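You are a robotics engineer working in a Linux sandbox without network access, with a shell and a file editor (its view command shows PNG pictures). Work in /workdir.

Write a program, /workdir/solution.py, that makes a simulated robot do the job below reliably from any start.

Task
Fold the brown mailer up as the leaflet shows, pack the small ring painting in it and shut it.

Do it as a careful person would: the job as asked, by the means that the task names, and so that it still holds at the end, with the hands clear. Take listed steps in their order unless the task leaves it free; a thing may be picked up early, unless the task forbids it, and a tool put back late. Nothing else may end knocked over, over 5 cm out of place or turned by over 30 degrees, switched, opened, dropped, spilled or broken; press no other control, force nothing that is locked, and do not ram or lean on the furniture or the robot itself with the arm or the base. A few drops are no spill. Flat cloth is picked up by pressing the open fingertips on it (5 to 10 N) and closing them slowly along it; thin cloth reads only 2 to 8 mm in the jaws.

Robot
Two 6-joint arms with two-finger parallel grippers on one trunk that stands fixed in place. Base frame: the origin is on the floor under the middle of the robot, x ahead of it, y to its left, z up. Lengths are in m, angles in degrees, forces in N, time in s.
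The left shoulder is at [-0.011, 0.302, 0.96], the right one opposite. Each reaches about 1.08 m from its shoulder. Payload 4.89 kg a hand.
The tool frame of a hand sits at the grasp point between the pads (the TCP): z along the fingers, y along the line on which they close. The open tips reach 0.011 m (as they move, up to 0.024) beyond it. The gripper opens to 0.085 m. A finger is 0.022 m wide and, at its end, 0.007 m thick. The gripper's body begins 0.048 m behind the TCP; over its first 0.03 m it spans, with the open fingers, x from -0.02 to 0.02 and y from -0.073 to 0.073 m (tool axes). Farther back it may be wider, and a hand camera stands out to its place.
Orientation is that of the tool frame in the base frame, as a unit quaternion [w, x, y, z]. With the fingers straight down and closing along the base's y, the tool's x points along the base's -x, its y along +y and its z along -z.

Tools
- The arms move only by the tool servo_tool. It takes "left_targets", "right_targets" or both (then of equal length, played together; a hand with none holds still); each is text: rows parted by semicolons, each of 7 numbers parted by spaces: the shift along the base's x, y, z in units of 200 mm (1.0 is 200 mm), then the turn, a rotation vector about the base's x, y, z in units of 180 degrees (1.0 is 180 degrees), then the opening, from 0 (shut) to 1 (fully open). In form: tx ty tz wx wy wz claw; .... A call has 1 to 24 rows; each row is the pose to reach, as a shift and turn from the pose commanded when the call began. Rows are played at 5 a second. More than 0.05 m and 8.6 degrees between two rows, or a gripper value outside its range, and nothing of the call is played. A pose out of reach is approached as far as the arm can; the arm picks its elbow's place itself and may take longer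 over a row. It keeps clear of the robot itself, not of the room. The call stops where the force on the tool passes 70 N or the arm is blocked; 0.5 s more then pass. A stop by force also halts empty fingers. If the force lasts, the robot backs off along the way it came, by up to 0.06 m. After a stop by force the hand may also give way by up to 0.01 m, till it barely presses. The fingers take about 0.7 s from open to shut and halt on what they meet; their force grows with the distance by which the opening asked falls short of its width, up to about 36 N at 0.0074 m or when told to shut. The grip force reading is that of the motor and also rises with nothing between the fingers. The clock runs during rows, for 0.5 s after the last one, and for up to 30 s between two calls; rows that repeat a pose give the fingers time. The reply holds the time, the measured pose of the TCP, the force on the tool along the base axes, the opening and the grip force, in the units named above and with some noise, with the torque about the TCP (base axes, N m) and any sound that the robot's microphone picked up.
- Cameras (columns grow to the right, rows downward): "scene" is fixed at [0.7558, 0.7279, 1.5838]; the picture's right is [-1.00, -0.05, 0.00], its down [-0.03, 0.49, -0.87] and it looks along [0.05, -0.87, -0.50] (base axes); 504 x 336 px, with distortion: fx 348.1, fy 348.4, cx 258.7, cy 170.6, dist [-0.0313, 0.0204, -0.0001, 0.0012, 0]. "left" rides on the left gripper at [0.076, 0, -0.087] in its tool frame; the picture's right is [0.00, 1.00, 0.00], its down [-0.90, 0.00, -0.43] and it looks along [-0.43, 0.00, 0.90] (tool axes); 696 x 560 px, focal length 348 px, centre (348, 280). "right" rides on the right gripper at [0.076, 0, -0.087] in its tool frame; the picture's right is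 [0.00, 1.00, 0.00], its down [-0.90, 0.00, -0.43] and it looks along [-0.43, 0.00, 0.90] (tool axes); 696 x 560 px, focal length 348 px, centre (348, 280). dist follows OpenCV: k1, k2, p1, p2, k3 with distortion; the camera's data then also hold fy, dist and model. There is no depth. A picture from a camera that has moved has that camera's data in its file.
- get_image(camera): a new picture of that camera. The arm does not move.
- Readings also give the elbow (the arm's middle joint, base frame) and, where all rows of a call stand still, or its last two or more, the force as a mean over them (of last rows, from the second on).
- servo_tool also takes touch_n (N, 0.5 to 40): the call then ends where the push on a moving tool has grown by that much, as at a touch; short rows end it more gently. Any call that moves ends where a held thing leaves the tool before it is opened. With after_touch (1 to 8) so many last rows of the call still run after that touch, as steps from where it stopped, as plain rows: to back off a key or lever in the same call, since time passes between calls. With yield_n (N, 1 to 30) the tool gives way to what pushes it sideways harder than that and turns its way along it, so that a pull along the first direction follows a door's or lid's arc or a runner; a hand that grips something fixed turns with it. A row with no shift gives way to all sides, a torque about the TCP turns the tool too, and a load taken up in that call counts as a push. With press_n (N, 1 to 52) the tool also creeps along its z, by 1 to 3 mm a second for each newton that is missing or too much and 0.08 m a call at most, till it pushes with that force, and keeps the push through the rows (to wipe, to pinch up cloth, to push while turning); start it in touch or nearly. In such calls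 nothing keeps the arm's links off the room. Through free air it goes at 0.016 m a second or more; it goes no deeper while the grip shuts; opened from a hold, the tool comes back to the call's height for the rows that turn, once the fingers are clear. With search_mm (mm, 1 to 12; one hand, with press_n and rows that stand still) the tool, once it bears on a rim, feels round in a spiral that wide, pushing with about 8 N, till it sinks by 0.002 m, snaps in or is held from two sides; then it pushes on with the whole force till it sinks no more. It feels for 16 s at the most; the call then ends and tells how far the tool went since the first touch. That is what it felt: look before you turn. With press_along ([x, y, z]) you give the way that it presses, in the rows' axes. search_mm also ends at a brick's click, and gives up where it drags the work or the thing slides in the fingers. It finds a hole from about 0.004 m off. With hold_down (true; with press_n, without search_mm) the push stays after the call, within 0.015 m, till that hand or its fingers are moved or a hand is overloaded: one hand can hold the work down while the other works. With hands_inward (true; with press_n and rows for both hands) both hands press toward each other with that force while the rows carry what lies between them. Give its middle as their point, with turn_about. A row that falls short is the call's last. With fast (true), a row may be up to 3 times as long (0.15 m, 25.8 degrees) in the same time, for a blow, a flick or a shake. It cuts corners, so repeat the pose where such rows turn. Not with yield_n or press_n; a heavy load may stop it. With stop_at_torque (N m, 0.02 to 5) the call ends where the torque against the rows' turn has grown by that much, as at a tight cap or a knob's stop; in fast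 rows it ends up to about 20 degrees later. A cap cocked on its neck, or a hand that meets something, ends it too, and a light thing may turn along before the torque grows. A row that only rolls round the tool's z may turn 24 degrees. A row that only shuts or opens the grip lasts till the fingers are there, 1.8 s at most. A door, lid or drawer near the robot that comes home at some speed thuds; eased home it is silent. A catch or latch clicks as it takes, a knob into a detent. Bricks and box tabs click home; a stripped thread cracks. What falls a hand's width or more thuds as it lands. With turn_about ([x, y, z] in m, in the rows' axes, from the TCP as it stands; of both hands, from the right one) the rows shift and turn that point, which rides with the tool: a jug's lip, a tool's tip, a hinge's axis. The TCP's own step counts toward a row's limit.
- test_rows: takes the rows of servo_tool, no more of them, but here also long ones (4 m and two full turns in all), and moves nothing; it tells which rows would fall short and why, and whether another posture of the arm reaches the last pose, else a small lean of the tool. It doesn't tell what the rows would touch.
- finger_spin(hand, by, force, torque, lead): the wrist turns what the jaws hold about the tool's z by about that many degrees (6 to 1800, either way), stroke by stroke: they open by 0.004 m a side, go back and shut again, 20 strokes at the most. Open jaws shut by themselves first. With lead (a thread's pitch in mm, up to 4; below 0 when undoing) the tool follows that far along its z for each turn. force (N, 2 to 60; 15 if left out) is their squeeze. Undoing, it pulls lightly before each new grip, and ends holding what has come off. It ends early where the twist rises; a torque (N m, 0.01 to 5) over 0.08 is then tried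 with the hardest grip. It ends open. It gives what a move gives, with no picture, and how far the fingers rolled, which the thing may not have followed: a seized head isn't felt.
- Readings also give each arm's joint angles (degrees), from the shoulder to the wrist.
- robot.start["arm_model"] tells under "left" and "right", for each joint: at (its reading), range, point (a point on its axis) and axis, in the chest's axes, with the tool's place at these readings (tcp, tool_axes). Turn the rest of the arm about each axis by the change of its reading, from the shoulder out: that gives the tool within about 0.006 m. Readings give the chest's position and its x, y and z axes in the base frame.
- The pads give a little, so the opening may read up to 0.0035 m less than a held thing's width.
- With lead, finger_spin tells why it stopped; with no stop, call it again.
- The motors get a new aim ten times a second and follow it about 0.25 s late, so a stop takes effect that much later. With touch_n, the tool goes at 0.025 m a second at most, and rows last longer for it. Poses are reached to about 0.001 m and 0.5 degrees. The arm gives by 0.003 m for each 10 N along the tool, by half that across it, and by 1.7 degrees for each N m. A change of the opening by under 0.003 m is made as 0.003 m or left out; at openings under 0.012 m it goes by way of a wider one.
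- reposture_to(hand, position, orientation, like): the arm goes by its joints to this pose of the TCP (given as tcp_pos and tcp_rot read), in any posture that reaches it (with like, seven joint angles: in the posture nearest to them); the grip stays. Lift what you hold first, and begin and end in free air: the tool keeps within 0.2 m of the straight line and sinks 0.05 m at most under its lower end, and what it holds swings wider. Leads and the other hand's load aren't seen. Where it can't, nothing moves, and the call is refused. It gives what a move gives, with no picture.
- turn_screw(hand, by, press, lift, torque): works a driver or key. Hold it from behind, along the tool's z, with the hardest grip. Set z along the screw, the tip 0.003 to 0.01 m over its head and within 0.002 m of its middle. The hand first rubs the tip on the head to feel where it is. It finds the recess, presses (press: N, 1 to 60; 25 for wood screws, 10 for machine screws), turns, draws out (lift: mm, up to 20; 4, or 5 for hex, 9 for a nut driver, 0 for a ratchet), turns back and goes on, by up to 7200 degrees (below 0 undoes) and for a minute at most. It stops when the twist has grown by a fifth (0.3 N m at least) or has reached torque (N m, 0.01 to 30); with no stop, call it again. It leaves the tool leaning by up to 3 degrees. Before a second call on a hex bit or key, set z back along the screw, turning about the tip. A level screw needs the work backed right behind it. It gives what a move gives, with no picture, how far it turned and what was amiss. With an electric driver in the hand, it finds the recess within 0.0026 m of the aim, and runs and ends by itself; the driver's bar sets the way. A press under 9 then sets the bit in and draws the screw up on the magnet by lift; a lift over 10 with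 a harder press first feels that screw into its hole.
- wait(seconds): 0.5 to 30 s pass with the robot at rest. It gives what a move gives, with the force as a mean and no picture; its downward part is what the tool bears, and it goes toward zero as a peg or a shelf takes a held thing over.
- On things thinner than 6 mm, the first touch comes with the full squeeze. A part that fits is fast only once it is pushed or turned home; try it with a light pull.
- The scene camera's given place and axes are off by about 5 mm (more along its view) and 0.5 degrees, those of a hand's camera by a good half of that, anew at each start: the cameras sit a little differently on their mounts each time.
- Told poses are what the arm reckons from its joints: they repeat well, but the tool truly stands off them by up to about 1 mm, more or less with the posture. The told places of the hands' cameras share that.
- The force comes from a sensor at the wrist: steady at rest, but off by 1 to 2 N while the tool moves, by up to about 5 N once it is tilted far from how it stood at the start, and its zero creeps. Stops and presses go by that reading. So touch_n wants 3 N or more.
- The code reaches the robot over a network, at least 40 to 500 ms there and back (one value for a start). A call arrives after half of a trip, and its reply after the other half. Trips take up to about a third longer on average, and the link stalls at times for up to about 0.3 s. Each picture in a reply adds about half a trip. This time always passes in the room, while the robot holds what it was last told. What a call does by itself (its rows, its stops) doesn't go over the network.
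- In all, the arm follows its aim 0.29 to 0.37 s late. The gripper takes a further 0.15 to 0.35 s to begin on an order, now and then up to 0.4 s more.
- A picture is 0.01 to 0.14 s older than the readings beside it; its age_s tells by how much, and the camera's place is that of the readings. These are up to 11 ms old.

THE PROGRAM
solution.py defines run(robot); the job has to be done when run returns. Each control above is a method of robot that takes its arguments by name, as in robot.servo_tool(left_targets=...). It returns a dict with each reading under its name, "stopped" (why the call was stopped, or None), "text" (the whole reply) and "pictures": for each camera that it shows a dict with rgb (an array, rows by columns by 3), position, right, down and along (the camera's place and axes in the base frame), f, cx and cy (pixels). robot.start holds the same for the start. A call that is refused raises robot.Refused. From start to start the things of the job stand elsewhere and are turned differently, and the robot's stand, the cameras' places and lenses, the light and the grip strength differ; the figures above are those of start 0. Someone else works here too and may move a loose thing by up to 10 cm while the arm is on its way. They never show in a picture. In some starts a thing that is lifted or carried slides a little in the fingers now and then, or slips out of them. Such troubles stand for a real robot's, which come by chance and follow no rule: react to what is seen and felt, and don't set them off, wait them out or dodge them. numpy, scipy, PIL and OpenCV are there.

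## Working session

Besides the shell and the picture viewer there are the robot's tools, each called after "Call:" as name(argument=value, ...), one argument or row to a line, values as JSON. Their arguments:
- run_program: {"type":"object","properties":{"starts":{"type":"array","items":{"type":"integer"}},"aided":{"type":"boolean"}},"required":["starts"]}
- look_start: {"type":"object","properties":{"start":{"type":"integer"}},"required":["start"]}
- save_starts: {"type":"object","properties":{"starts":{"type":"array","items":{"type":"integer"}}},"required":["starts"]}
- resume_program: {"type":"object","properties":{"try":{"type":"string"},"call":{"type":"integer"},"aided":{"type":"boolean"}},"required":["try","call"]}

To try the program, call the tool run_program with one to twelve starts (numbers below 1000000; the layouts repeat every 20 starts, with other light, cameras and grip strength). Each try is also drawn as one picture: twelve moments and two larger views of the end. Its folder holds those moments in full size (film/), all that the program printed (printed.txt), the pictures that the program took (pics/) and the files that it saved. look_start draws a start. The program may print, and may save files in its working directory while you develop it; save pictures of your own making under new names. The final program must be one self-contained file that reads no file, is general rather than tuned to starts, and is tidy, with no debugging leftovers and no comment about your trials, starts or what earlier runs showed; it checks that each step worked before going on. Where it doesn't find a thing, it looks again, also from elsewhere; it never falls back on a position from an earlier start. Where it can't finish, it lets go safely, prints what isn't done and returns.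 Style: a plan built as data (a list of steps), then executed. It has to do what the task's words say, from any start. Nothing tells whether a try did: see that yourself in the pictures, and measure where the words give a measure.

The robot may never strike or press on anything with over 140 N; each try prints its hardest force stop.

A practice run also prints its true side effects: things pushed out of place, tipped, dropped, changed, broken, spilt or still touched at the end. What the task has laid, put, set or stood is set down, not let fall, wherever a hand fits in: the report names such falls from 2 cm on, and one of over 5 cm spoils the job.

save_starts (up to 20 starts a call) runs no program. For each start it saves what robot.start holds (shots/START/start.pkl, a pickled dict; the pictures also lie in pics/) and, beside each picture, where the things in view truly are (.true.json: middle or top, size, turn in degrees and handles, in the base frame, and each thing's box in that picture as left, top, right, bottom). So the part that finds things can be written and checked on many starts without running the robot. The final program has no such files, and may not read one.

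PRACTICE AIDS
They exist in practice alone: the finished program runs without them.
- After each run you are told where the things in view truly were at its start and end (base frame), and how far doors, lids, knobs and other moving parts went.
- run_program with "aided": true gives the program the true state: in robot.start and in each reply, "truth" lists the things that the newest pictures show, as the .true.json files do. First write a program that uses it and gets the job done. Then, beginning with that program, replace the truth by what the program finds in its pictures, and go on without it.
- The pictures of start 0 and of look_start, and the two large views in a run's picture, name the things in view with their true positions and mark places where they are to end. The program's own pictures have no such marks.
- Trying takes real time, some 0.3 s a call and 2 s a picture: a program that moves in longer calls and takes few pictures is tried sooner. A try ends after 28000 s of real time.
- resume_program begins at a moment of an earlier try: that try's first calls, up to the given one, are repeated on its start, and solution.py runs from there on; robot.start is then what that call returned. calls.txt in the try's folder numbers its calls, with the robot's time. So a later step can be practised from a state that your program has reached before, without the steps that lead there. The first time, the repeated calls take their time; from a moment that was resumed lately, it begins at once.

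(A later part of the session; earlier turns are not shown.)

```bash
cd /workdir && ls && ls src exp && wc -l src/* exp/common.py devlib.py lib.py && cat src/10_geo.py src/20_rig.py
```

```text
__pycache__
base0.py
coll.py
devlib.py
edge0.py
edges.json
exp
geo.py
lib.py
mk.sh
mont.py
ov.py
pics
py
runs
shots
solution.py
src
start0
v
exp:
common.py
dry.py
e10.py
e11.py
e12.py
e13.py
e14.py
e15.py
e16.py
e17.py
e18.py
e19.py
e20.py
e21.py
e22.py
e23.py
e24.py
e25.py
e26.py
e27.py
e28.py
e29.py
e30.py
e31.py
e32.py
e33.py
e34.py
e35.py
e36.py
e37.py
far.py
plan1.py
plan2.py
t1.py
t2.py
t3.py
t4.py
t5.py
t6.py
t7.py
t8.py
t9.py

src:
10_geo.py
20_rig.py
30_model.py
   93 src/10_geo.py
  240 src/20_rig.py
   56 src/30_model.py
  206 exp/common.py
   48 devlib.py
   26 lib.py
  669 total
import cv2
import numpy as np
from scipy import ndimage, optimize
from scipy.spatial import distance
from scipy.spatial.transform import Rotation

# ---------------------------------------------------------------- geometry

UP = np.array([0.0, 0.0, 1.0])
MM = 0.001


class Trouble(Exception):
    """A step did not work and cannot be put right."""


def unit(v):
    v = np.asarray(v, float)
    return v / np.linalg.norm(v)


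def cosd(angle):
    return np.cos(np.radians(angle))


def sind(angle):
    return np.sin(np.radians(angle))


def wrap(angle):
    return (angle + 180.0) % 360.0 - 180.0


def heading(angle):
    return np.array([cosd(angle), sind(angle), 0.0])


def bearing(v):
    return np.degrees(np.arctan2(v[1], v[0]))


def turning(axis, angle):
    """Rotation matrix for `angle` degrees about the unit vector `axis`."""
    x, y, z = axis
    k = np.array([[0, -z, y], [z, 0, -x], [-y, x, 0]])
    return np.eye(3) + sind(angle) * k + (1 - cosd(angle)) * k @ k


def cross(a, b):
    return np.array([a[1] * b[2] - a[2] * b[1], a[2] * b[0] - a[0] * b[2], a[0] * b[1] - a[1] * b[0]])


def angle_about(axis, a, b):
    """The turn (degrees) about the unit vector `axis` that takes `a` toward `b`."""
    return np.degrees(np.arctan2(axis @ cross(a, b), a @ b - (a @ axis) * (b @ axis)))


def rotvec(matrix):
    return Rotation.from_matrix(matrix).as_rotvec()


def from_rotvec(vector):
    return Rotation.from_rotvec(vector).as_matrix()


def tool_axes(fingers, camera_side):
    """Tool orientation from the way the fingers point and the side the camera is on."""
    z = unit(fingers)
    x = unit(camera_side - z * (camera_side @ z))
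    return np.column_stack([x, cross(z, x), z])


class Frame:
    """A level frame on the counter; local coordinates are in mm."""

    def __init__(self, origin, yaw):
        self.origin = np.array(origin, float)
        self.yaw = yaw
        self.axes = turning(UP, yaw)
        self.u, self.v = self.axes[:, 0], self.axes[:, 1]

    def at(self, u, v, z=0.0):
        return self.to_base([u, v, z])

    def to_base(self, points):
        return self.origin + MM * np.asarray(points, float) @ self.axes.T

    def to_local(self, points):
        return (np.asarray(points, float) - self.origin) @ self.axes / MM

    def shifted(self, u, v, turn=0.0):
        return Frame(self.at(u, v), self.yaw + turn)


# ---------------------------------------------------------------- the robot

FULL_OPEN = 85.0        # mm
PAD_HALF_WIDTH = 11.0   # mm
TIP_THICKNESS = 7.0     # mm
ROW_SHIFT = 0.045       # m
ROW_TURN = 7.9          # degrees
ROWS_PER_CALL = 22
ARM_GAP = 35.0          # mm that the robot keeps between its arms

# Balls that cover an arm: (count, radius) for each link from the foot out, and (x, y, z, radius)
# in the tool's axes for the gripper behind its fingers. Radii and places are in mm.
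LINK_BALLS = [(2, 75), (2, 75), (6, 60), (2, 65), (7, 48), (2, 50), (2, 50), (3, 42)]
GRIPPER_BALLS = np.array([(0, 45, -60, 22), (0, -45, -60, 22), (0, 0, -65, 25), (78, 0, -96, 20)])
BODY_RADII = np.r_[[radius for count, radius in LINK_BALLS for _ in range(count)], GRIPPER_BALLS[:, 3]]


def tip_reach(opening):
    """How far (mm) the fingertips stand beyond the TCP at this opening (mm)."""
    return np.sqrt(57.5 ** 2 - (opening / 2 - 5.7) ** 2) - 33.0


def tip_pose(point, axes, opening=0.0, x=0.0, y=0.0):
    """The hand pose that puts the spot (x, y) of the fingertips' end plane on `point`."""
    return point - MM * axes @ [x, y, tip_reach(opening)], axes, opening


def moved(pose, shift):
    return pose[0] + shift, pose[1], pose[2]


def opened(pose, opening):
    return pose[0], pose[1], opening


def densify(start, poses, shift=ROW_SHIFT, turn=ROW_TURN):
    """Rows that lead from `start` through `poses` in steps no longer than given."""
    rows = []
    for pose in poses:
        step, spin = pose[0] - start[0], rotvec(pose[1] @ start[1].T)
        count = int(max(1, np.ceil(np.linalg.norm(step) / shift - 1e-6),
                        np.ceil(np.degrees(np.linalg.norm(spin)) / turn - 1e-6)))
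        for part in np.arange(1, count + 1) / count:
            rows.append((start[0] + part * step, from_rotvec(part * spin) @ start[1], pose[2]))
        start = pose
    return rows


class Arm:
    """Kinematics of one arm, used to choose between ways of doing a move."""

    def __init__(self, model, chest):
        self.used = [i for i, axis in enumerate(model["axis"]) if np.any(axis)]
        self.zero = np.array(model["at"])[self.used]
        self.range = np.array(model["range"])[self.used]
        self.points = np.array(model["point"])[self.used] + chest
        self.axes = np.array([unit(model["axis"][i]) for i in self.used])
        self.tcp = np.array(model["tcp"]) + chest
        self.tool = np.array(model["tool_axes"]).T
        self.base = self.points[0]

    def forward(self, joints):
        """TCP, tool axes, and the point and axis of every joint."""
        turn, shift, points, axes = np.eye(3), np.zeros(3), [], []
        for point, axis, angle in zip(self.points, self.axes, joints - self.zero):
            points.append(turn @ point + shift)
            axes.append(turn @ axis)
            turn = turn @ turning(axis, angle)
            shift = points[-1] - turn @ point
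        return turn @ self.tcp + shift, turn @ self.tool, np.array(points), np.array(axes)

    def solve(self, pose):
        """The joint angles that give the pose in the arm's present posture, or None if it is too far."""
        p, a = self.points, self.axes
        centre = p[4] + a[4] * ((p[5] - p[4]) @ a[4])
        spin = pose[1] @ self.tool.T
        wrist = pose[0] + spin @ (centre - self.tcp) - p[0]
        offset = (centre - p[0]) @ a[1] / np.hypot(wrist[0], wrist[1])
        if abs(offset) >= 1:
            return None
        across = np.sign(cross(centre - p[0], a[1])[2]) * np.degrees(np.arccos(offset))
        pan = angle_about(a[0], a[1], heading(bearing(wrist) + across))
        undo = turning(a[0], -pan)
        wrist, spin = undo @ wrist + p[0], undo @ spin
        pitch = angle_about(a[1], cross(a[1], a[5]), cross(a[1], spin @ a[5]))
        pitched = turning(a[1], pitch)
        yaw = angle_about(a[4], a[5], pitched.T @ spin @ a[5])
        roll = angle_about(a[5], a[4], (pitched @ turning(a[4], yaw)).T @ spin @ a[4])
        upper, fore, span = (v - a[1] * (v @ a[1]) for v in
                             (p[2] - p[1], p[3] - p[2], wrist - pitched @ (centre - p[3]) - p[1]))
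        bend = (span @ span - upper @ upper - fore @ fore) / (2 * np.sqrt((upper @ upper) * (fore @ fore)))
        if abs(bend) >= 1:
            return None
        bent = angle_about(a[1], upper, fore)
        elbow = np.sign(bent) * np.degrees(np.arccos(bend)) - bent
        lift = angle_about(a[1], upper + turning(a[1], elbow) @ fore, span)
        change = [pan, lift, elbow * (a[2] @ a[1]), (pitch - lift - elbow) * (a[3] @ a[1]), yaw, roll]
        middle = self.range.mean(axis=1)
        return middle + wrap(self.zero + change - middle)

    def slack(self, joints):
        """Degrees left to the nearest joint limit or to the wrist's singularity."""
        wrist = min(abs(joints[4]), 180 - abs(joints[4])) - 10
        return min((joints - self.range[:, 0]).min(), (self.range[:, 1] - joints).min(), wrist)

    def body(self, joints):
        """Centres of the balls that cover the arm and its gripper; their radii are BODY_RADII."""
        tcp, tool, p, axes = self.forward(joints)
        elbow = p[2] + axes[2] * ((p[1] - p[2]) @ axes[2])
        chain = np.array([p[0] - 0.15 * UP, p[0], p[1], elbow, p[2], p[3], p[4], p[5], tcp - 0.1 * tool[:, 2]])
        links = [chain[i] + np.outer(np.arange(1, count + 1) / count, chain[i + 1] - chain[i])
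                 for i, (count, _) in enumerate(LINK_BALLS)]
        return np.vstack(links + [tcp + MM * GRIPPER_BALLS[:, :3] @ tool.T])


class Room:
    """What the arms keep clear of. The edge's frame has u along the counter's edge and v into it."""

    def __init__(self):
        self.edge = None
        self.posts = {}     # name -> (place, radius in mm, height in mm)

    def clearance(self, centres, radii):
        """Least gap (mm) between these balls and the counter or what stands on it."""
        local = self.edge.to_local(centres)
        gaps = [np.hypot(np.minimum(local[:, 1], 0), np.maximum(local[:, 2], 0))]
        for place, radius, height in self.posts.values():
            beside = np.linalg.norm((centres - place)[:, :2], axis=1) / MM - radius
            gaps.append(np.hypot(np.maximum(beside, 0), np.maximum(local[:, 2] - height, 0)))
        return (np.min(gaps, axis=0) - radii).min()


class Hand:
    """One arm with its gripper and camera. A pose is (TCP in m, tool axes, opening in mm)."""

    def __init__(self, robot, name, start, room):
        self.robot, self.name, self.room, self.other = robot, name, room, None
        self.arm = Arm(start["arm_model"][name], np.array(start["chest position"]))
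        self.reply, self.holding = robot.start, False
        self.pose = self.measured(min(FULL_OPEN, self.width))

    def read(self, key):
        return self.reply[f"{self.name}_{key}"]

    def measured(self, opening):
        w, x, y, z = self.read("tcp_rot")
        return np.array(self.read("tcp_pos")), Rotation.from_quat([x, y, z, w]).as_matrix(), opening

    @property
    def width(self):
        return self.read("gripper_width") / MM

    @property
    def joints(self):
        return np.array(self.read("joint angles"))[self.arm.used]

    @property
    def force(self):
        return np.array(self.reply.get(f"{self.name}_mean force", self.read("ft_force")))

    def play(self, rows, **options):
        """Play rows, in as many calls as they need; tell why they stopped early, if they did."""
        while rows:
            chunk, rows = rows[:ROWS_PER_CALL], rows[ROWS_PER_CALL:]
            text = ";".join(
                " ".join(f"{x:.5f}" for x in (*(p - self.pose[0]) / 0.2,
                                              *rotvec(axes @ self.pose[1].T) / np.pi, opening / FULL_OPEN))
                for p, axes, opening in chunk)
            self.reply = self.robot.servo_tool(**{f"{self.name}_targets": text}, **options)
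            short = [f"{key}: {value}" for key, value in self.reply.items() if "out of reach" in key]
            why = self.reply["stopped"] or (short[0] if short else None)
            self.pose = self.measured(chunk[-1][2]) if why or "press_n" in options else chunk[-1]
            if why and "left the tool" in why and not self.holding:
                # Card that pried the fingers apart has sprung free: nothing was lost.
                row = int(why.split("row")[1].split()[0])
                rows = densify(self.pose, chunk[row - 1:row]) + chunk[row:] + rows
            elif why:
                return why
        return None

    def move(self, *poses, shift=ROW_SHIFT, turn=ROW_TURN, settle=0):
        """Go through the poses on straight lines; the move has to run to its end."""
        rows = densify(self.pose, poses, shift, turn)
        why = self.play(rows + rows[-1:] * settle)
        if why:
            raise Trouble(f"the {self.name} hand was stopped ({why})")

    def touch(self, pose, force=4.0):
        """Move toward the pose until the tool meets something; tell whether it did."""
        return self.play(densify(self.pose, [pose]), touch_n=force) is not None

    def room_along(self, rows):
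        """The least room that these rows leave: degrees to a joint's limit, or half the mm to a thing."""
        room, last = np.inf, None
        other = self.other.arm.body(self.other.joints)
        for row in rows:
            joints = self.arm.solve(row)
            if joints is None or (last is not None and np.abs(joints - last).max() > 90):
                return -np.inf
            balls, last = self.arm.body(joints), joints
            gaps = distance.cdist(balls, other) / MM - BODY_RADII[:, None] - BODY_RADII
            gap = min(gaps.min() - ARM_GAP, self.room.clearance(balls[4:], BODY_RADII[4:]))
            room = min(room, self.arm.slack(joints), gap / 2)
        return room

    def swing(self, start, goal):
        """Rows along the straight line to `goal`, the wrist turning the way its joints allow."""
        first, last = self.arm.solve(start), self.arm.solve(goal)
        if first is None or last is None:
            return densify(start, [goal])
        count = int(np.abs(last - first).max() // 30) + 1
        return densify(start, [(start[0] + part * (goal[0] - start[0]),
                                self.arm.forward(first + part * (last - first))[1], goal[2])
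                               for part in np.arange(1, count) / count] + [goal])

    def route(self, goal, then=(), before=(), after=()):
        """Rows via `before` to `goal` and on via `after`, and the room they and the poses `then` leave."""
        rows = densify(self.pose, before)
        rows += self.swing(rows[-1] if rows else self.pose, goal) + densify(goal, after)
        return rows, self.room_along(rows + densify(rows[-1], then))

    def travel(self, goal, then=(), before=(), after=()):
        rows, room = self.route(goal, then, before, after)
        if room < 0:
            raise Trouble(f"the {self.name} arm cannot reach where it is needed")
        self.move(*rows)

    def grip(self, opening):
        """Open or shut the fingers where they are."""
        self.play([opened(self.pose, opening)] * 3)

    def press_down(self, force):
        """Keep pushing down with this force until the hand is next moved."""
        self.play([self.pose] * 4, press_n=force, press_along=[0, 0, -1], hold_down=True)

    def rise(self, height):
        """Let the aim come back to where the tool is, then go straight up by `height` mm."""
        self.move(moved(self.pose, UP * height * MM))
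```

```bash
cd /workdir && cat src/30_model.py devlib.py lib.py mk.sh py; ls src
```

```text
# ---------------------------------------------------------------- the mailer

# The flat blank in mm: u runs along the base, v toward the lid. Side +1 lies at +u, side -1 at -u.
CARD = 3.0
BASE_U, BASE_V, WALL = 93.2, 61.5, 53.0
SLOT_U, SLOT_V = (84.7, 89.3), (19.8, 45.1)
LID_U, LID_HINGE_V, FLAP_HINGE_V = 82.0, 114.5, 234.0


def mirrored(half):
    return half + [(-u, v) for u, v in reversed(half)]


def make_panels():
    """name -> (parent, point on the hinge, hinge axis, outline); a positive angle folds inward."""
    notch = [(10.5 * cosd(a), -114.5 + 10.5 * sind(a)) for a in (0, 30, 60, 85)]
    flap_corner = [(56 + 22 * cosd(a), 259.3 + 22 * sind(a)) for a in (0, 22, 45, 68, 90)]
    panels = {
        "base": (None, None, None, mirrored([(BASE_U, -BASE_V), (BASE_U, BASE_V)])),
        "front": ("base", (0, -BASE_V), (-1, 0), mirrored(notch[::-1] + [(90, -114.5), (90, -BASE_V)])),
        "back": ("base", (0, BASE_V), (1, 0), mirrored([(90, BASE_V), (90, LID_HINGE_V)])),
        "lid": ("back", (0, LID_HINGE_V), (1, 0), mirrored([(LID_U, LID_HINGE_V), (LID_U, FLAP_HINGE_V)])),
        "flap": ("lid", (0, FLAP_HINGE_V), (1, 0), mirrored([(78, FLAP_HINGE_V)] + flap_corner)),
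    }
    ear = [(90, 64.3), (144, 64.3), (147.8, 68.5), (147.8, 96.8), (123.5, 110.3), (90, 112.4)]
    sides = {
        "front ear": ("front", 90, [(u, -v) for u, v in reversed(ear)]),
        "back ear": ("back", 90, ear),
        "outer": ("base", BASE_U, [(BASE_U, -63.3), (146.2, -63.3), (146.2, 63.3), (BASE_U, 63.3)]),
        "top": ("outer", 146.2, [(146.2, -59), (153.1, -58.7), (153.1, 58.7), (146.2, 59)]),
        "inner": ("top", 153.1, [(153.1, -58.7), (205, -55.8), (205, 55.8), (153.1, 58.7)]),
        "wing": ("lid", LID_U, [(LID_U, 117.5), (90, 119), (101, 127.5), (112, 141), (126.7, 167.5),
                                (126.7, 212), (LID_U, 228)]),
    }
    for side in (1, -1):
        for name, (parent, hinge_u, outline) in sides.items():
            parent = (parent, side) if parent in sides else parent
            panels[name, side] = (parent, (side * hinge_u, 0), (0, -side),
                                  [(side * u, v) for u, v in outline][::side])
    return panels


PANELS = make_panels()


def fold(angles):
    """name -> (rotation, shift) that takes flat coordinates (z from the underside) to folded ones."""
    placed = {"base": (np.eye(3), np.zeros(3))}
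    for name, (parent, point, axis, _) in PANELS.items():
        if parent is not None:
            turn, shift = placed[parent]
            pivot, own = np.array([*point, CARD / 2]), turning([*axis, 0], angles.get(name, 0.0))
            placed[name] = turn @ own, turn @ (pivot - own @ pivot) + shift
    return placed


# ---- development only
import json, pickle, os, time
np.set_printoptions(suppress=True,precision=4,linewidth=200)
ONLY=['lid']
def things(r):
    t=r['truth']; t=t['things'] if isinstance(t,dict) else t
    return {x['name']:x for x in t}
def angles(r):
    if 'truth' not in r: return ''
    T=things(r); m=T.get('brown mailer',{})
    return ', '.join('%s %.0f'%(k[13:].replace('right','R').replace('left','L').replace(' wall',''),v['now']) for k,v in sorted(T.items()) if 'now' in v and abs(v['now'])>1.5 and (not ONLY or any(o in k for o in ONLY)))+' '+str((m.get('centre'),m.get('yaw'),m.get('tilt')))
def truebox(r):
    T=things(r); ref={'brown mailer':('centre',0,0),'brown mailer back wall':('pivot',0,61.5),'brown mailer front wall':('pivot',0,-61.5),'brown mailer left outer wall':('pivot',-93.2,0),'brown mailer right outer wall':('pivot',93.2,0)}
    A=[];Bq=[]; ys=[np.radians(T['brown mailer']['yaw'])]
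    for k,(f,u,v) in ref.items():
        if k in T: A.append([u/1000,v/1000]); Bq.append(T[k][f][:2])
    yaw=ys[0]; A=np.array(A);Bq=np.array(Bq)
    if len(A)>=4:
        a=A-A.mean(0); b=Bq-Bq.mean(0); y2=np.arctan2((a[:,0]*b[:,1]-a[:,1]*b[:,0]).sum(),(a*b).sum()); yaw=yaw+0.5*((y2-yaw+np.pi)%(2*np.pi)-np.pi)
    R=np.array([[np.cos(yaw),-np.sin(yaw)],[np.sin(yaw),np.cos(yaw)]])
    return Frame([*(Bq-A@R.T).mean(0),0.911],np.degrees(yaw))
def startdata(k): return pickle.load(open(f'/workdir/shots/{k%20}/start.pkl','rb'))
def trueedge(k):
    "origin at the foot of the left base; u along the edge to the right, v into the counter"
    a,c=json.load(open('/workdir/edges.json'))[str(k%20)]; n=heading(a); L=np.array([0.06,0.42,0.911])
    return Frame(L+n*(c-n@L),a-90)
def say(h,tag='',fr=None):
    r=h.reply; F=h.force; p=h.measured(0); t=p[0]+p[1][:,2]*tip_reach(h.width)*MM
    extra={k:v for k,v in r.items() if not k.startswith(('left','right','chest')) and k not in('text','t','truth','pictures','stopped')}
    if fr: t=fr.to_local(t); F=F@fr.axes
    print('%-10s t%.0f %s tip'%(tag,r['t'],h.name[0]),np.round(t,1 if fr else 4),'w%.1f F'%h.width,np.round(F,1),angles(r),extra or '',(r['stopped'] or '')[:60])
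def explain(h,poses,joints=None,every=1):
    j=h.joints if joints is None else joints; other=h.other.arm.body(h.other.joints)
    for i,p in enumerate(poses):
        j=h.arm.solve(p)
        if j is None: print('  no IK at',i,h.room.edge.to_local(p[0]).round(0)); continue
        b=h.arm.body(j); g=distance.cdist(b,other)/MM-BODY_RADII[:,None]-BODY_RADII
        if i%every==0: print(' ',i,h.room.edge.to_local(p[0]).round(0),j.round(0),'slack %.0f self %.0f %s room %.0f'%(h.arm.slack(j),g.min(),tuple(int(x) for x in np.unravel_index(g.argmin(),g.shape)),h.room.clearance(b[4:],BODY_RADII[4:])))
    return j
_travel=Hand.travel
def _dev_travel(s,goal,then=(),before=(),after=()):
    rows,room=s.route(goal,then,before,after)
    if room<0:
        print('NO ROOM',s.name,room)
        if rows: explain(s,densify(s.pose,list(rows)+list(then)),every=3)
    _travel(s,goal,then,before,after)
Hand.travel=_dev_travel
import glob
for _f in sorted(glob.glob('/workdir/src/[1-8]*.py'))+['/workdir/devlib.py','/workdir/exp/common.py']: exec(compile(open(_f).read(),_f,'exec'))
class Fake:
    "kinematics only"
    class Refused(Exception): pass
    def __init__(s,k):
        s.start=startdata(k); s.t=0; s.state=dict(s.start); s.calls=0
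        s.arms={n:Arm(s.start['arm_model'][n],np.array(s.start['chest position'])) for n in ('left','right')}
        s.j={n:np.array(s.start[n+'_joint angles'])[s.arms[n].used] for n in s.arms}
    def servo_tool(s,**kw):
        r={k:v for k,v in s.state.items() if k.startswith(('left_','right_','chest'))}; r['stopped']=None; s.calls+=1
        for n,a in s.arms.items():
            if n+'_targets' not in kw: continue
            p0,R0,_,_=a.forward(s.j[n]); rows=[[float(x) for x in t.split()] for t in kw[n+'_targets'].split(';')]
            assert len(rows)<=24
            if 'touch_n' in kw: rows[-1]=[x*0.5 for x in rows[-1][:6]]+rows[-1][6:]; r['stopped']='touch'
            for x in rows:
                j=a.solve((p0+0.2*np.array(x[:3]),from_rotvec(np.pi*np.array(x[3:6]))@R0))
                if j is None: r[n+' hand out of reach']='fake'; break
                s.j[n]=j
            s.t+=0.2*len(rows)+0.9
            p,R,_,_=a.forward(s.j[n]); q=Rotation.from_matrix(R).as_quat()
            r[n+'_tcp_pos']=p; r[n+'_tcp_rot']=q[[3,0,1,2]]; r[n+'_gripper_width']=max(rows[-1][6]*0.085,0.003); r[n+'_joint angles']=np.insert(s.j[n],2,0)
        r['t']=s.t; s.state=r; return r
    def wait(s,seconds): s.t+=seconds; return dict(s.state,stopped=None)
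def fake(k): return setup(Fake(k),k)
#!/bin/bash
# mk.sh exp.py : library + development helpers + experiment
cd /workdir; cat src/[1-8]*.py devlib.py exp/common.py "$@" > solution.py; python3 -m py_compile solution.py
#!/bin/bash
cd /workdir; PYTHONPATH=/workdir:$PYTHONPATH exec python3 "$@"
10_geo.py
20_rig.py
30_model.py
```

```bash
cd /workdir && cat exp/common.py
```

```text
class W: pass
def setup(robot,k):
    w=W(); S=startdata(k); w.robot=robot
    w.room=Room(); w.L=Hand(robot,'left',S,w.room); w.R=Hand(robot,'right',S,w.room); w.E=w.room.edge=trueedge(k); w.L.other=w.R; w.R.other=w.L
    return w
def seebox(w,cam='scene'):
    r=w.robot.get_image(camera=cam); b=truebox(r)
    print('box',w.E.to_local(b.origin).round(1),'rel %.1f'%wrap(b.yaw-w.E.yaw),angles(r)); return b
def drag(w,goal):
    h=w.R; box=truebox(h.reply) if 'truth' in h.reply else seebox(w)
    ax=tool_axes(-UP,w.E.v)
    h.travel(tip_pose(box.at(0,30,50),ax,0),after=[tip_pose(box.at(0,30,9),ax,0)])
    h.touch(tip_pose(box.at(0,30,-3),ax,0),5); h.press_down(17)
    for i in range(3):
        d=goal-truebox(h.reply).origin
        if np.linalg.norm(d)<0.004: break
        h.play(densify(h.pose,[moved(h.pose,d*1.12)],0.009),press_n=17,press_along=[0,0,-1],hold_down=True); say(h,'drag',w.E)
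    h.rise(20); h.rise(100)
def ear_pose(box,side,end,angle=0,opening=0,back=0,skew=30,lift=0):
    R,t=fold({'front' if end<0 else 'back':angle})['front' if end<0 else 'back']
    f=-np.array([side*cosd(skew),end*sind(skew),0]); c=-np.array([-side*sind(skew),end*cosd(skew),0])
    p=np.array([side*116,end*85,1.5])-f*back
    ax=tool_axes(box.axes@R@f,box.axes@R@c)
    pos,ax,_=tip_pose(box.to_base(R@p+t+[0,0,lift]),ax,0)
    return pos,ax,opening
def fold_wall(w,box,side,end,top=145,hold=5):
    h=w.L
    arc=[ear_pose(box,side,end,a,lift=1.5*sind(min(a,90))) for a in np.arange(0,top+0.1,top/19)]
    h.move(*arc); say(h,'top',box)
    w.robot.wait(seconds=hold)
    h.move(*[ear_pose(box,side,end,a,lift=1.0) for a in np.linspace(top,86,9)[1:]]); say(h,'back',box)
    h.grip(25); say(h,'open',box)
    h.move(ear_pose(box,side,end,86,25,back=60)); say(h,'out',box)
def pinch_pose(box,spot,beta,cam,opening=0,back=0,lift=0):
    out=heading(box.yaw+beta); ax=tool_axes(-out,cam*np.cross(UP,out))
    return tip_pose(box.at(*spot,1.5+lift)+out*back*MM,ax,0)[0],ax,opening
def about_centroid(a,b,n):
    ca,cb=a.at(0,58),b.at(0,58)
    return [Frame(ca+t*(cb-ca),a.yaw+t*(b.yaw-a.yaw)).shifted(0,-58) for t in np.linspace(0,1,n)]
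def hold_base(w,box,side,u=-60,v=-12,force=22):
    h=w.R; best=None
    for cam in (-side,):
        ax=tool_axes(-UP*cosd(12)+side*box.u*sind(12),cam*box.u)
        P=lambda z: tip_pose(box.at(side*u,v,z),ax,0)
        up=moved(h.pose,UP*max(0,box.at(0,0,290)[2]-h.pose[0][2]))
        h.travel(P(270),before=[opened(up,0)],after=[P(9)])
    h.touch(P(-3),5); h.press_down(force); say(h,'hold',box)
def ear_push_pose(box,side,end,phi,r=42,pitch=42,wall=88,z=13,off=0):
    H=np.array([90,61.5+18/np.tan(np.radians(wall))]); d=np.array([cosd(phi),-sind(phi)]); n=np.array([sind(phi),cosd(phi)])
    c=H+r*d+n*(1.5+off+11*abs(n[1])+7*sind(pitch)*n[0])
    ax=tool_axes(-side*box.u*cosd(pitch)-UP*sind(pitch),-box.v)
    return tip_pose(box.at(side*c[0],end*c[1],z),ax,0)
def fold_ear(w,box,side,end,top=145,hold=2):
    h=w.L; P=[ear_push_pose(box,side,end,a) for a in np.linspace(0,top,14)]
    s=ear_push_pose(box,side,end,0,off=16); out=side*box.u*MM
    h.travel(moved(s,out*60),then=[s]+P,after=[s]); 
    h.move(*P); say(h,'ear top',box)
    if hold: w.robot.wait(seconds=hold)
    h.move(moved(P[-1],out*125)); say(h,'ear out',box)
def side_pose(box,side,u,z,pitch,opening,v=-8):
    "the pad corner of the outer (lower) finger at (u, z)"
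    f=-side*box.u*cosd(pitch)-UP*sind(pitch); b=-side*box.u*sind(pitch)+UP*cosd(pitch)
    ax=tool_axes(f,-box.v)
    return tip_pose(box.at(side*u,v,z)+b*opening/2*MM,ax,opening)

def wall_push(w,box,side,end):
    h=w.L; ax=tool_axes(-side*box.u*cosd(12)-UP*sind(12),-box.v)
    P=lambda u,v: tip_pose(box.at(side*u,end*v,34),ax,0)
    h.travel(P(135,95),after=[P(72,95)]); h.move(P(72,73),shift=0.008); say(h,'wall in',box)
    h.move(P(72,90),shift=0.006); h.move(P(150,95)); say(h,'wall out',box)
def roll_side(w,box,side):
    L=w.L; S=lambda *a,**k: side_pose(box,side,*a,**k)
    def arc(a,r=40,pitch=None):
        pitch=-8+8*min(a,60)/60; n=np.array([sind(a),-cosd(a)]); f=np.array([-cosd(pitch),-sind(pitch)]); b=np.array([-sind(pitch),cosd(pitch)])
        c=np.array([93.2,1.5])+r*np.array([cosd(a),sind(a)])+n*(1.5+7*abs(n@b))
        return S(c[0],c[1],pitch,0)
    P=[arc(a) for a in np.linspace(0,90,10)]
    roll=[S(95,38,0,o) for o in (15,30,45)]+[S(95,38,p,45) for p in np.linspace(0,90,13)[1:]]
    L.travel(S(225,25,0,0),then=P+roll,after=[S(225,-15,0,0),S(215,-30,-5,0),S(135,-25,-8,0)]); say(L,'under',box)
    L.move(*P); say(L,'outer',box)
    L.move(*roll[:9]); say(L,'half',box)
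    L.move(*roll[9:12]); say(L,'3/4',box)
    L.move(*roll[12:]); say(L,'vertical',box); seebox(w,'left')
    L.move(S(95,16,90,45),shift=0.008); say(L,'down',box); seebox(w,'left')
    L.play([S(95,16,90,o) for o in (40,35,30,25)]); say(L,'closing',box); seebox(w,'left')
    L.play([S(95,16,90,o) for o in (21,17,13)]); say(L,'closing',box)
    L.play([S(95,16,90,o) for o in (9,9,9)]); say(L,'closed',box); seebox(w,'left')
    L.grip(30); say(L,'opened',box); L.rise(70); seebox(w,'left')
def hold_any(w,box,spot,leans,cams,force=22,high=200):
    h=w.R; best=(None,-1e9)
    up=opened(moved(h.pose,UP*max(0,box.at(0,0,high)[2]-h.pose[0][2])),0)
    for lean in leans:
        for cam in cams:
            ax=tool_axes(-UP+lean,cam); P=lambda z: tip_pose(box.at(*spot,z),ax,0)
            rows,room=h.route(P(high),before=[up],after=[P(9)])
            print('room',room)
            if room>best[1]: best=(rows,room,ax)
            if room>8: break
        if room>8: break
    h.move(*best[0]); h.touch(tip_pose(box.at(*spot,-3),best[2],0),5); h.press_down(force); say(h,'hold',box)
def far_ear_pose(box,side,end,phi,pitch=42,r=42,z=15,off=0,wall=82):
    H=np.array([90,61.5+18/np.tan(np.radians(wall))]); d=np.array([cosd(phi),-sind(phi)]); n=np.array([sind(phi),cosd(phi)])
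    if end>0:
        c=H+r*d+n*(1.5+off+11*abs(n[1])+7*sind(pitch)*n[0])
        ax=tool_axes(-side*box.u*cosd(pitch)-UP*sind(pitch),box.v)
    else:
        c=H+r*d+n*(1.5+off+7*abs(n[1])+11*n[0]); z=26
        ax=tool_axes(-side*box.u*sind(5)-UP*cosd(5),side*box.u)
    return tip_pose(box.at(side*c[0],end*c[1],z),ax,0)
def keep_pose(box,side,u,z,opening,lean=10):
    ax=tool_axes(-side*box.u*sind(lean)-UP*cosd(lean),side*box.u)
    return tip_pose(box.at(side*u,0,z),ax,opening)
def left_hold_pose(box,side,z,u=62,lean=30):
    return tip_pose(box.at(side*u,0,z),tool_axes(-side*box.u*sind(lean)-UP*cosd(lean),-box.v),0)
def resync(h): h.pose=h.measured(h.pose[2])
def wall_pinch_pose(box,z,opening,cam=-1,u=0):
    return tip_pose(box.at(u,-62.5,z),tool_axes(-UP,cam*box.u),0)[:2]+(opening,)
def close_side(w,box,side):
    L=w.L; S=lambda *a,**k: side_pose(box,side,*a,**k)
    L.play([S(95,z,90,o) for o,z in ((37,15),(30,11),(24,9),(19,9),(14,9.5),(9,10)) for _ in (0,1)]+[S(95,10,90,5)]*3); say(L,'closed',box)
    L.grip(30); say(L,'opened',box); L.move(S(105,70,90,30)); L.move(S(87,66,90,0),settle=3)
    L.touch(S(87,50,90,0),5); say(L,'touch',box); L.play([L.pose]*6,press_n=22); say(L,'press',box)
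    L.rise(40)
def roll_only(w,box,side):
    L=w.L; S=lambda *a,**k: side_pose(box,side,*a,**k)
    def arc(a,r=40,pitch=None):
        pitch=-8+8*min(a,60)/60; n=np.array([sind(a),-cosd(a)]); b=np.array([-sind(pitch),cosd(pitch)])
        c=np.array([93.2,1.5])+r*np.array([cosd(a),sind(a)])+n*(1.5+7*abs(n@b))
        return S(c[0],c[1],pitch,0)
    P=[arc(a) for a in np.linspace(0,90,10)]
    roll=[S(95,38,0,o) for o in (15,30,45)]+[S(95,38,p,45) for p in np.linspace(0,90,13)[1:]]
    L.travel(S(225,25,0,0),then=P+roll,after=[S(220,-12,0,0),S(200,-20,-2,0),S(170,-27,-5,0),S(135,-25,-8,0)]); say(L,'under',box)
    L.move(*P); say(L,'outer',box)
    L.move(*roll); say(L,'vertical',box)
    L.move(S(95,17,90,45),shift=0.008); say(L,'down',box)
def look_pose(target,azimuth,tilt,dist,opening=85):
    "camera looks at the target from the azimuth, its view `tilt` degrees off the vertical; the fingers are below the view"
    view=-heading(azimuth)*sind(tilt)-UP*cosd(tilt); up=-heading(azimuth)*cosd(tilt)+UP*sind(tilt)
    z=view*cosd(25.4)+up*sind(25.4); x=up*cosd(25.4)-view*sind(25.4)
    ax=tool_axes(z,x); cam=target-view*dist*MM
    return cam-ax@np.array([0.076,0,-0.087]),ax,opening
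def look_pose2(target,azimuth,tilt,dist,opening=85):
    "the same with the camera rolled over: the fingers are more upright"
    view=-heading(azimuth)*sind(tilt)-UP*cosd(tilt); up=heading(azimuth)*cosd(tilt)-UP*sind(tilt)
    z=view*cosd(25.4)+up*sind(25.4); x=up*cosd(25.4)-view*sind(25.4)
    ax=tool_axes(z,x); cam=target-view*dist*MM
    return cam-ax@np.array([0.076,0,-0.087]),ax,opening
def slide_box(w,box,goal,cam,turn=None):
    R=w.R; turn=wrap(goal.yaw-box.yaw) if turn is None else turn
    turns=[Frame(box.origin+t*(goal.origin-box.origin),box.yaw+t*turn) for t in np.linspace(0,1,int(abs(turn)/7.5)+6)]
    P=[wall_pinch_pose(b,22.5,0,cam) for b in turns]
    R.travel(wall_pinch_pose(box,120,30,cam),after=[wall_pinch_pose(box,22,30,cam)],then=P); R.grip(0); say(R,'pinched',box)
    R.move(*P); R.grip(30); R.rise(90); return seebox(w,'right')
def painting_pose(C,a,tau,opening,back=0):
    f=-UP*cosd(tau)-a*sind(tau); spot=C+MM*(a*min(35,tau)+UP*18)-f*back*MM
    return tip_pose(spot,tool_axes(f,UP*sind(tau)-a*cosd(tau)),17)[:2]+(opening,)
def grip_on(C,a,up,tau,opening,back=0):
    f=-up*cosd(tau)-a*sind(tau); spot=C+MM*(a*min(38,tau)+up*27)-f*back*MM
    return tip_pose(spot,tool_axes(f,up*sind(tau)-a*cosd(tau)),17)[:2]+(opening,)
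def leaning(box,v,theta,lift=0):
    "centre and up of the painting whose lower front edge is at v, standing at theta to the floor"
    up=-box.v*cosd(theta)+UP*sind(theta); n=box.v*sind(theta)+UP*cosd(theta)
    return box.at(0,v,3+lift)+MM*(44.5*up+8.5*n),up
def lowering(box,v,theta,gamma,opening,over,cam):
    edge=box.at(0,v-89*cosd(theta),3+89*sind(theta)); f=box.v*cosd(gamma)-UP*sind(gamma); n=box.v*sind(gamma)+UP*cosd(gamma)
    return tip_pose(edge+MM*(f*over+n*opening/2),tool_axes(f,cam*box.u),opening)
def pnt(r,box):
    t=things(r).get('small ring painting')
    if t: print('   painting',box.to_local(t['centre']).round(1),t.get('yaw'),t.get('tilt'))
def lid_pinch_pose(box,u,lean,cam,opening,back=0):
    f=-UP*cosd(lean)-box.u*sind(lean)
    return tip_pose(box.at(u,61.5,163)-f*back*MM,tool_axes(f,cam*box.u),0)[:2]+(opening,)
def wing_push_pose(box,side,phi,pitch,cam,r=31,z=120,off=0):
    d=np.array([cosd(phi),-sind(phi)]); n=np.array([sind(phi),cosd(phi)])
    c=np.array([82,61.5])+r*d+n*(1.5+off+11*abs(n[1])+7*sind(pitch)*n[0])
    return tip_pose(box.at(side*c[0],c[1],z),tool_axes(-side*box.u*cosd(pitch)-UP*sind(pitch),cam*box.v),0)
def fold_wing(w,box,side,holder,pusher,lean,pitch,cam,top=150):
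    Hp=lambda o,back=0: lid_pinch_pose(box,-side*15,-side*lean,-side,o,back)
    holder.travel(Hp(40,90),before=[opened((np.r_[holder.pose[0][:2],max(holder.pose[0][2],box.at(0,0,275)[2])],holder.pose[1],0),40)],after=[Hp(40)]); holder.grip(0); say(holder,'lid held',box)
    P=[wing_push_pose(box,side,0,pitch,cam,off=12)]+[wing_push_pose(box,side,a,pitch,cam) for a in np.linspace(0,top,14)]
    out=side*box.u*MM
    pusher.travel(moved(P[0],out*45-box.v*0.07),after=[moved(P[0],out*45),P[0]],then=P)
    pusher.move(*P[1:]); say(pusher,'wing',box); w.robot.wait(seconds=3)
    pusher.move(wing_push_pose(box,side,110,pitch,cam),wing_push_pose(box,side,75,pitch,cam),wing_push_pose(box,side,75,pitch,cam,off=25)); say(pusher,'wing out',box)
    holder.grip(40); holder.move(Hp(40,90))
def lid_dir(box,a): return -box.v*sind(a)+UP*cosd(a)
def crease(box,lam,u=0): return box.at(u,61.5,54.5)+119.5*MM*lid_dir(box,lam)
def flap_pose(box,lam,phi,opening=0,s=10,cam=1,u=0):
    d=lid_dir(box,lam+phi)
    return tip_pose(crease(box,lam,u)+d*s*MM,tool_axes(-d,cam*box.u),0)[:2]+(opening,)
def roof_pose(box,lam,phi,d=45,s=32,cam=1,off=0,u=0):
    K=crease(box,lam,u)
    a=K+MM*(-d*lid_dir(box,lam)+1.5*lid_dir(box,lam-90)); b=K+MM*(s*lid_dir(box,lam+phi)+1.5*lid_dir(box,lam+phi-90))
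    f=unit(cross(box.u,b-a)); f=f if f@(a-K)>0 else -f
    return tip_pose((a+b)/2-f*off*MM,tool_axes(f,cam*box.u),np.linalg.norm(a-b)/MM)
def tray_hold_pose(box,opening,back=0,u=-45,lean=50,z=36):
    f=-UP*cosd(lean)+box.u*sind(lean)
    return tip_pose(box.at(u,-61.5,z)-f*back*MM,tool_axes(f,-box.u),0)[:2]+(opening,)
def front_pose(box,lam,phi,pitch,opening,s=34,cam=1,off=0):
    b=crease(box,lam)+MM*(s*lid_dir(box,lam+phi)+(1.5+off)*lid_dir(box,lam+phi-90))
    f=-UP*sind(pitch)-box.v*cosd(pitch); fw=unit(cross(f,box.u)); fw=fw if fw@box.v<0 else -fw
    return tip_pose(b-fw*opening/2*MM,tool_axes(f,cam*box.u),opening)
def rear_pose(box,lam,pitch,opening,d=46,cam=1,off=0):
    a=crease(box,lam)+MM*(-d*lid_dir(box,lam)+(1.5+off)*lid_dir(box,lam-90))
    f=-UP*sind(pitch)-box.v*cosd(pitch); fw=unit(cross(f,box.u)); fw=fw if fw@box.v<0 else -fw
    return tip_pose(a+fw*opening/2*MM,tool_axes(f,cam*box.u),opening)
```

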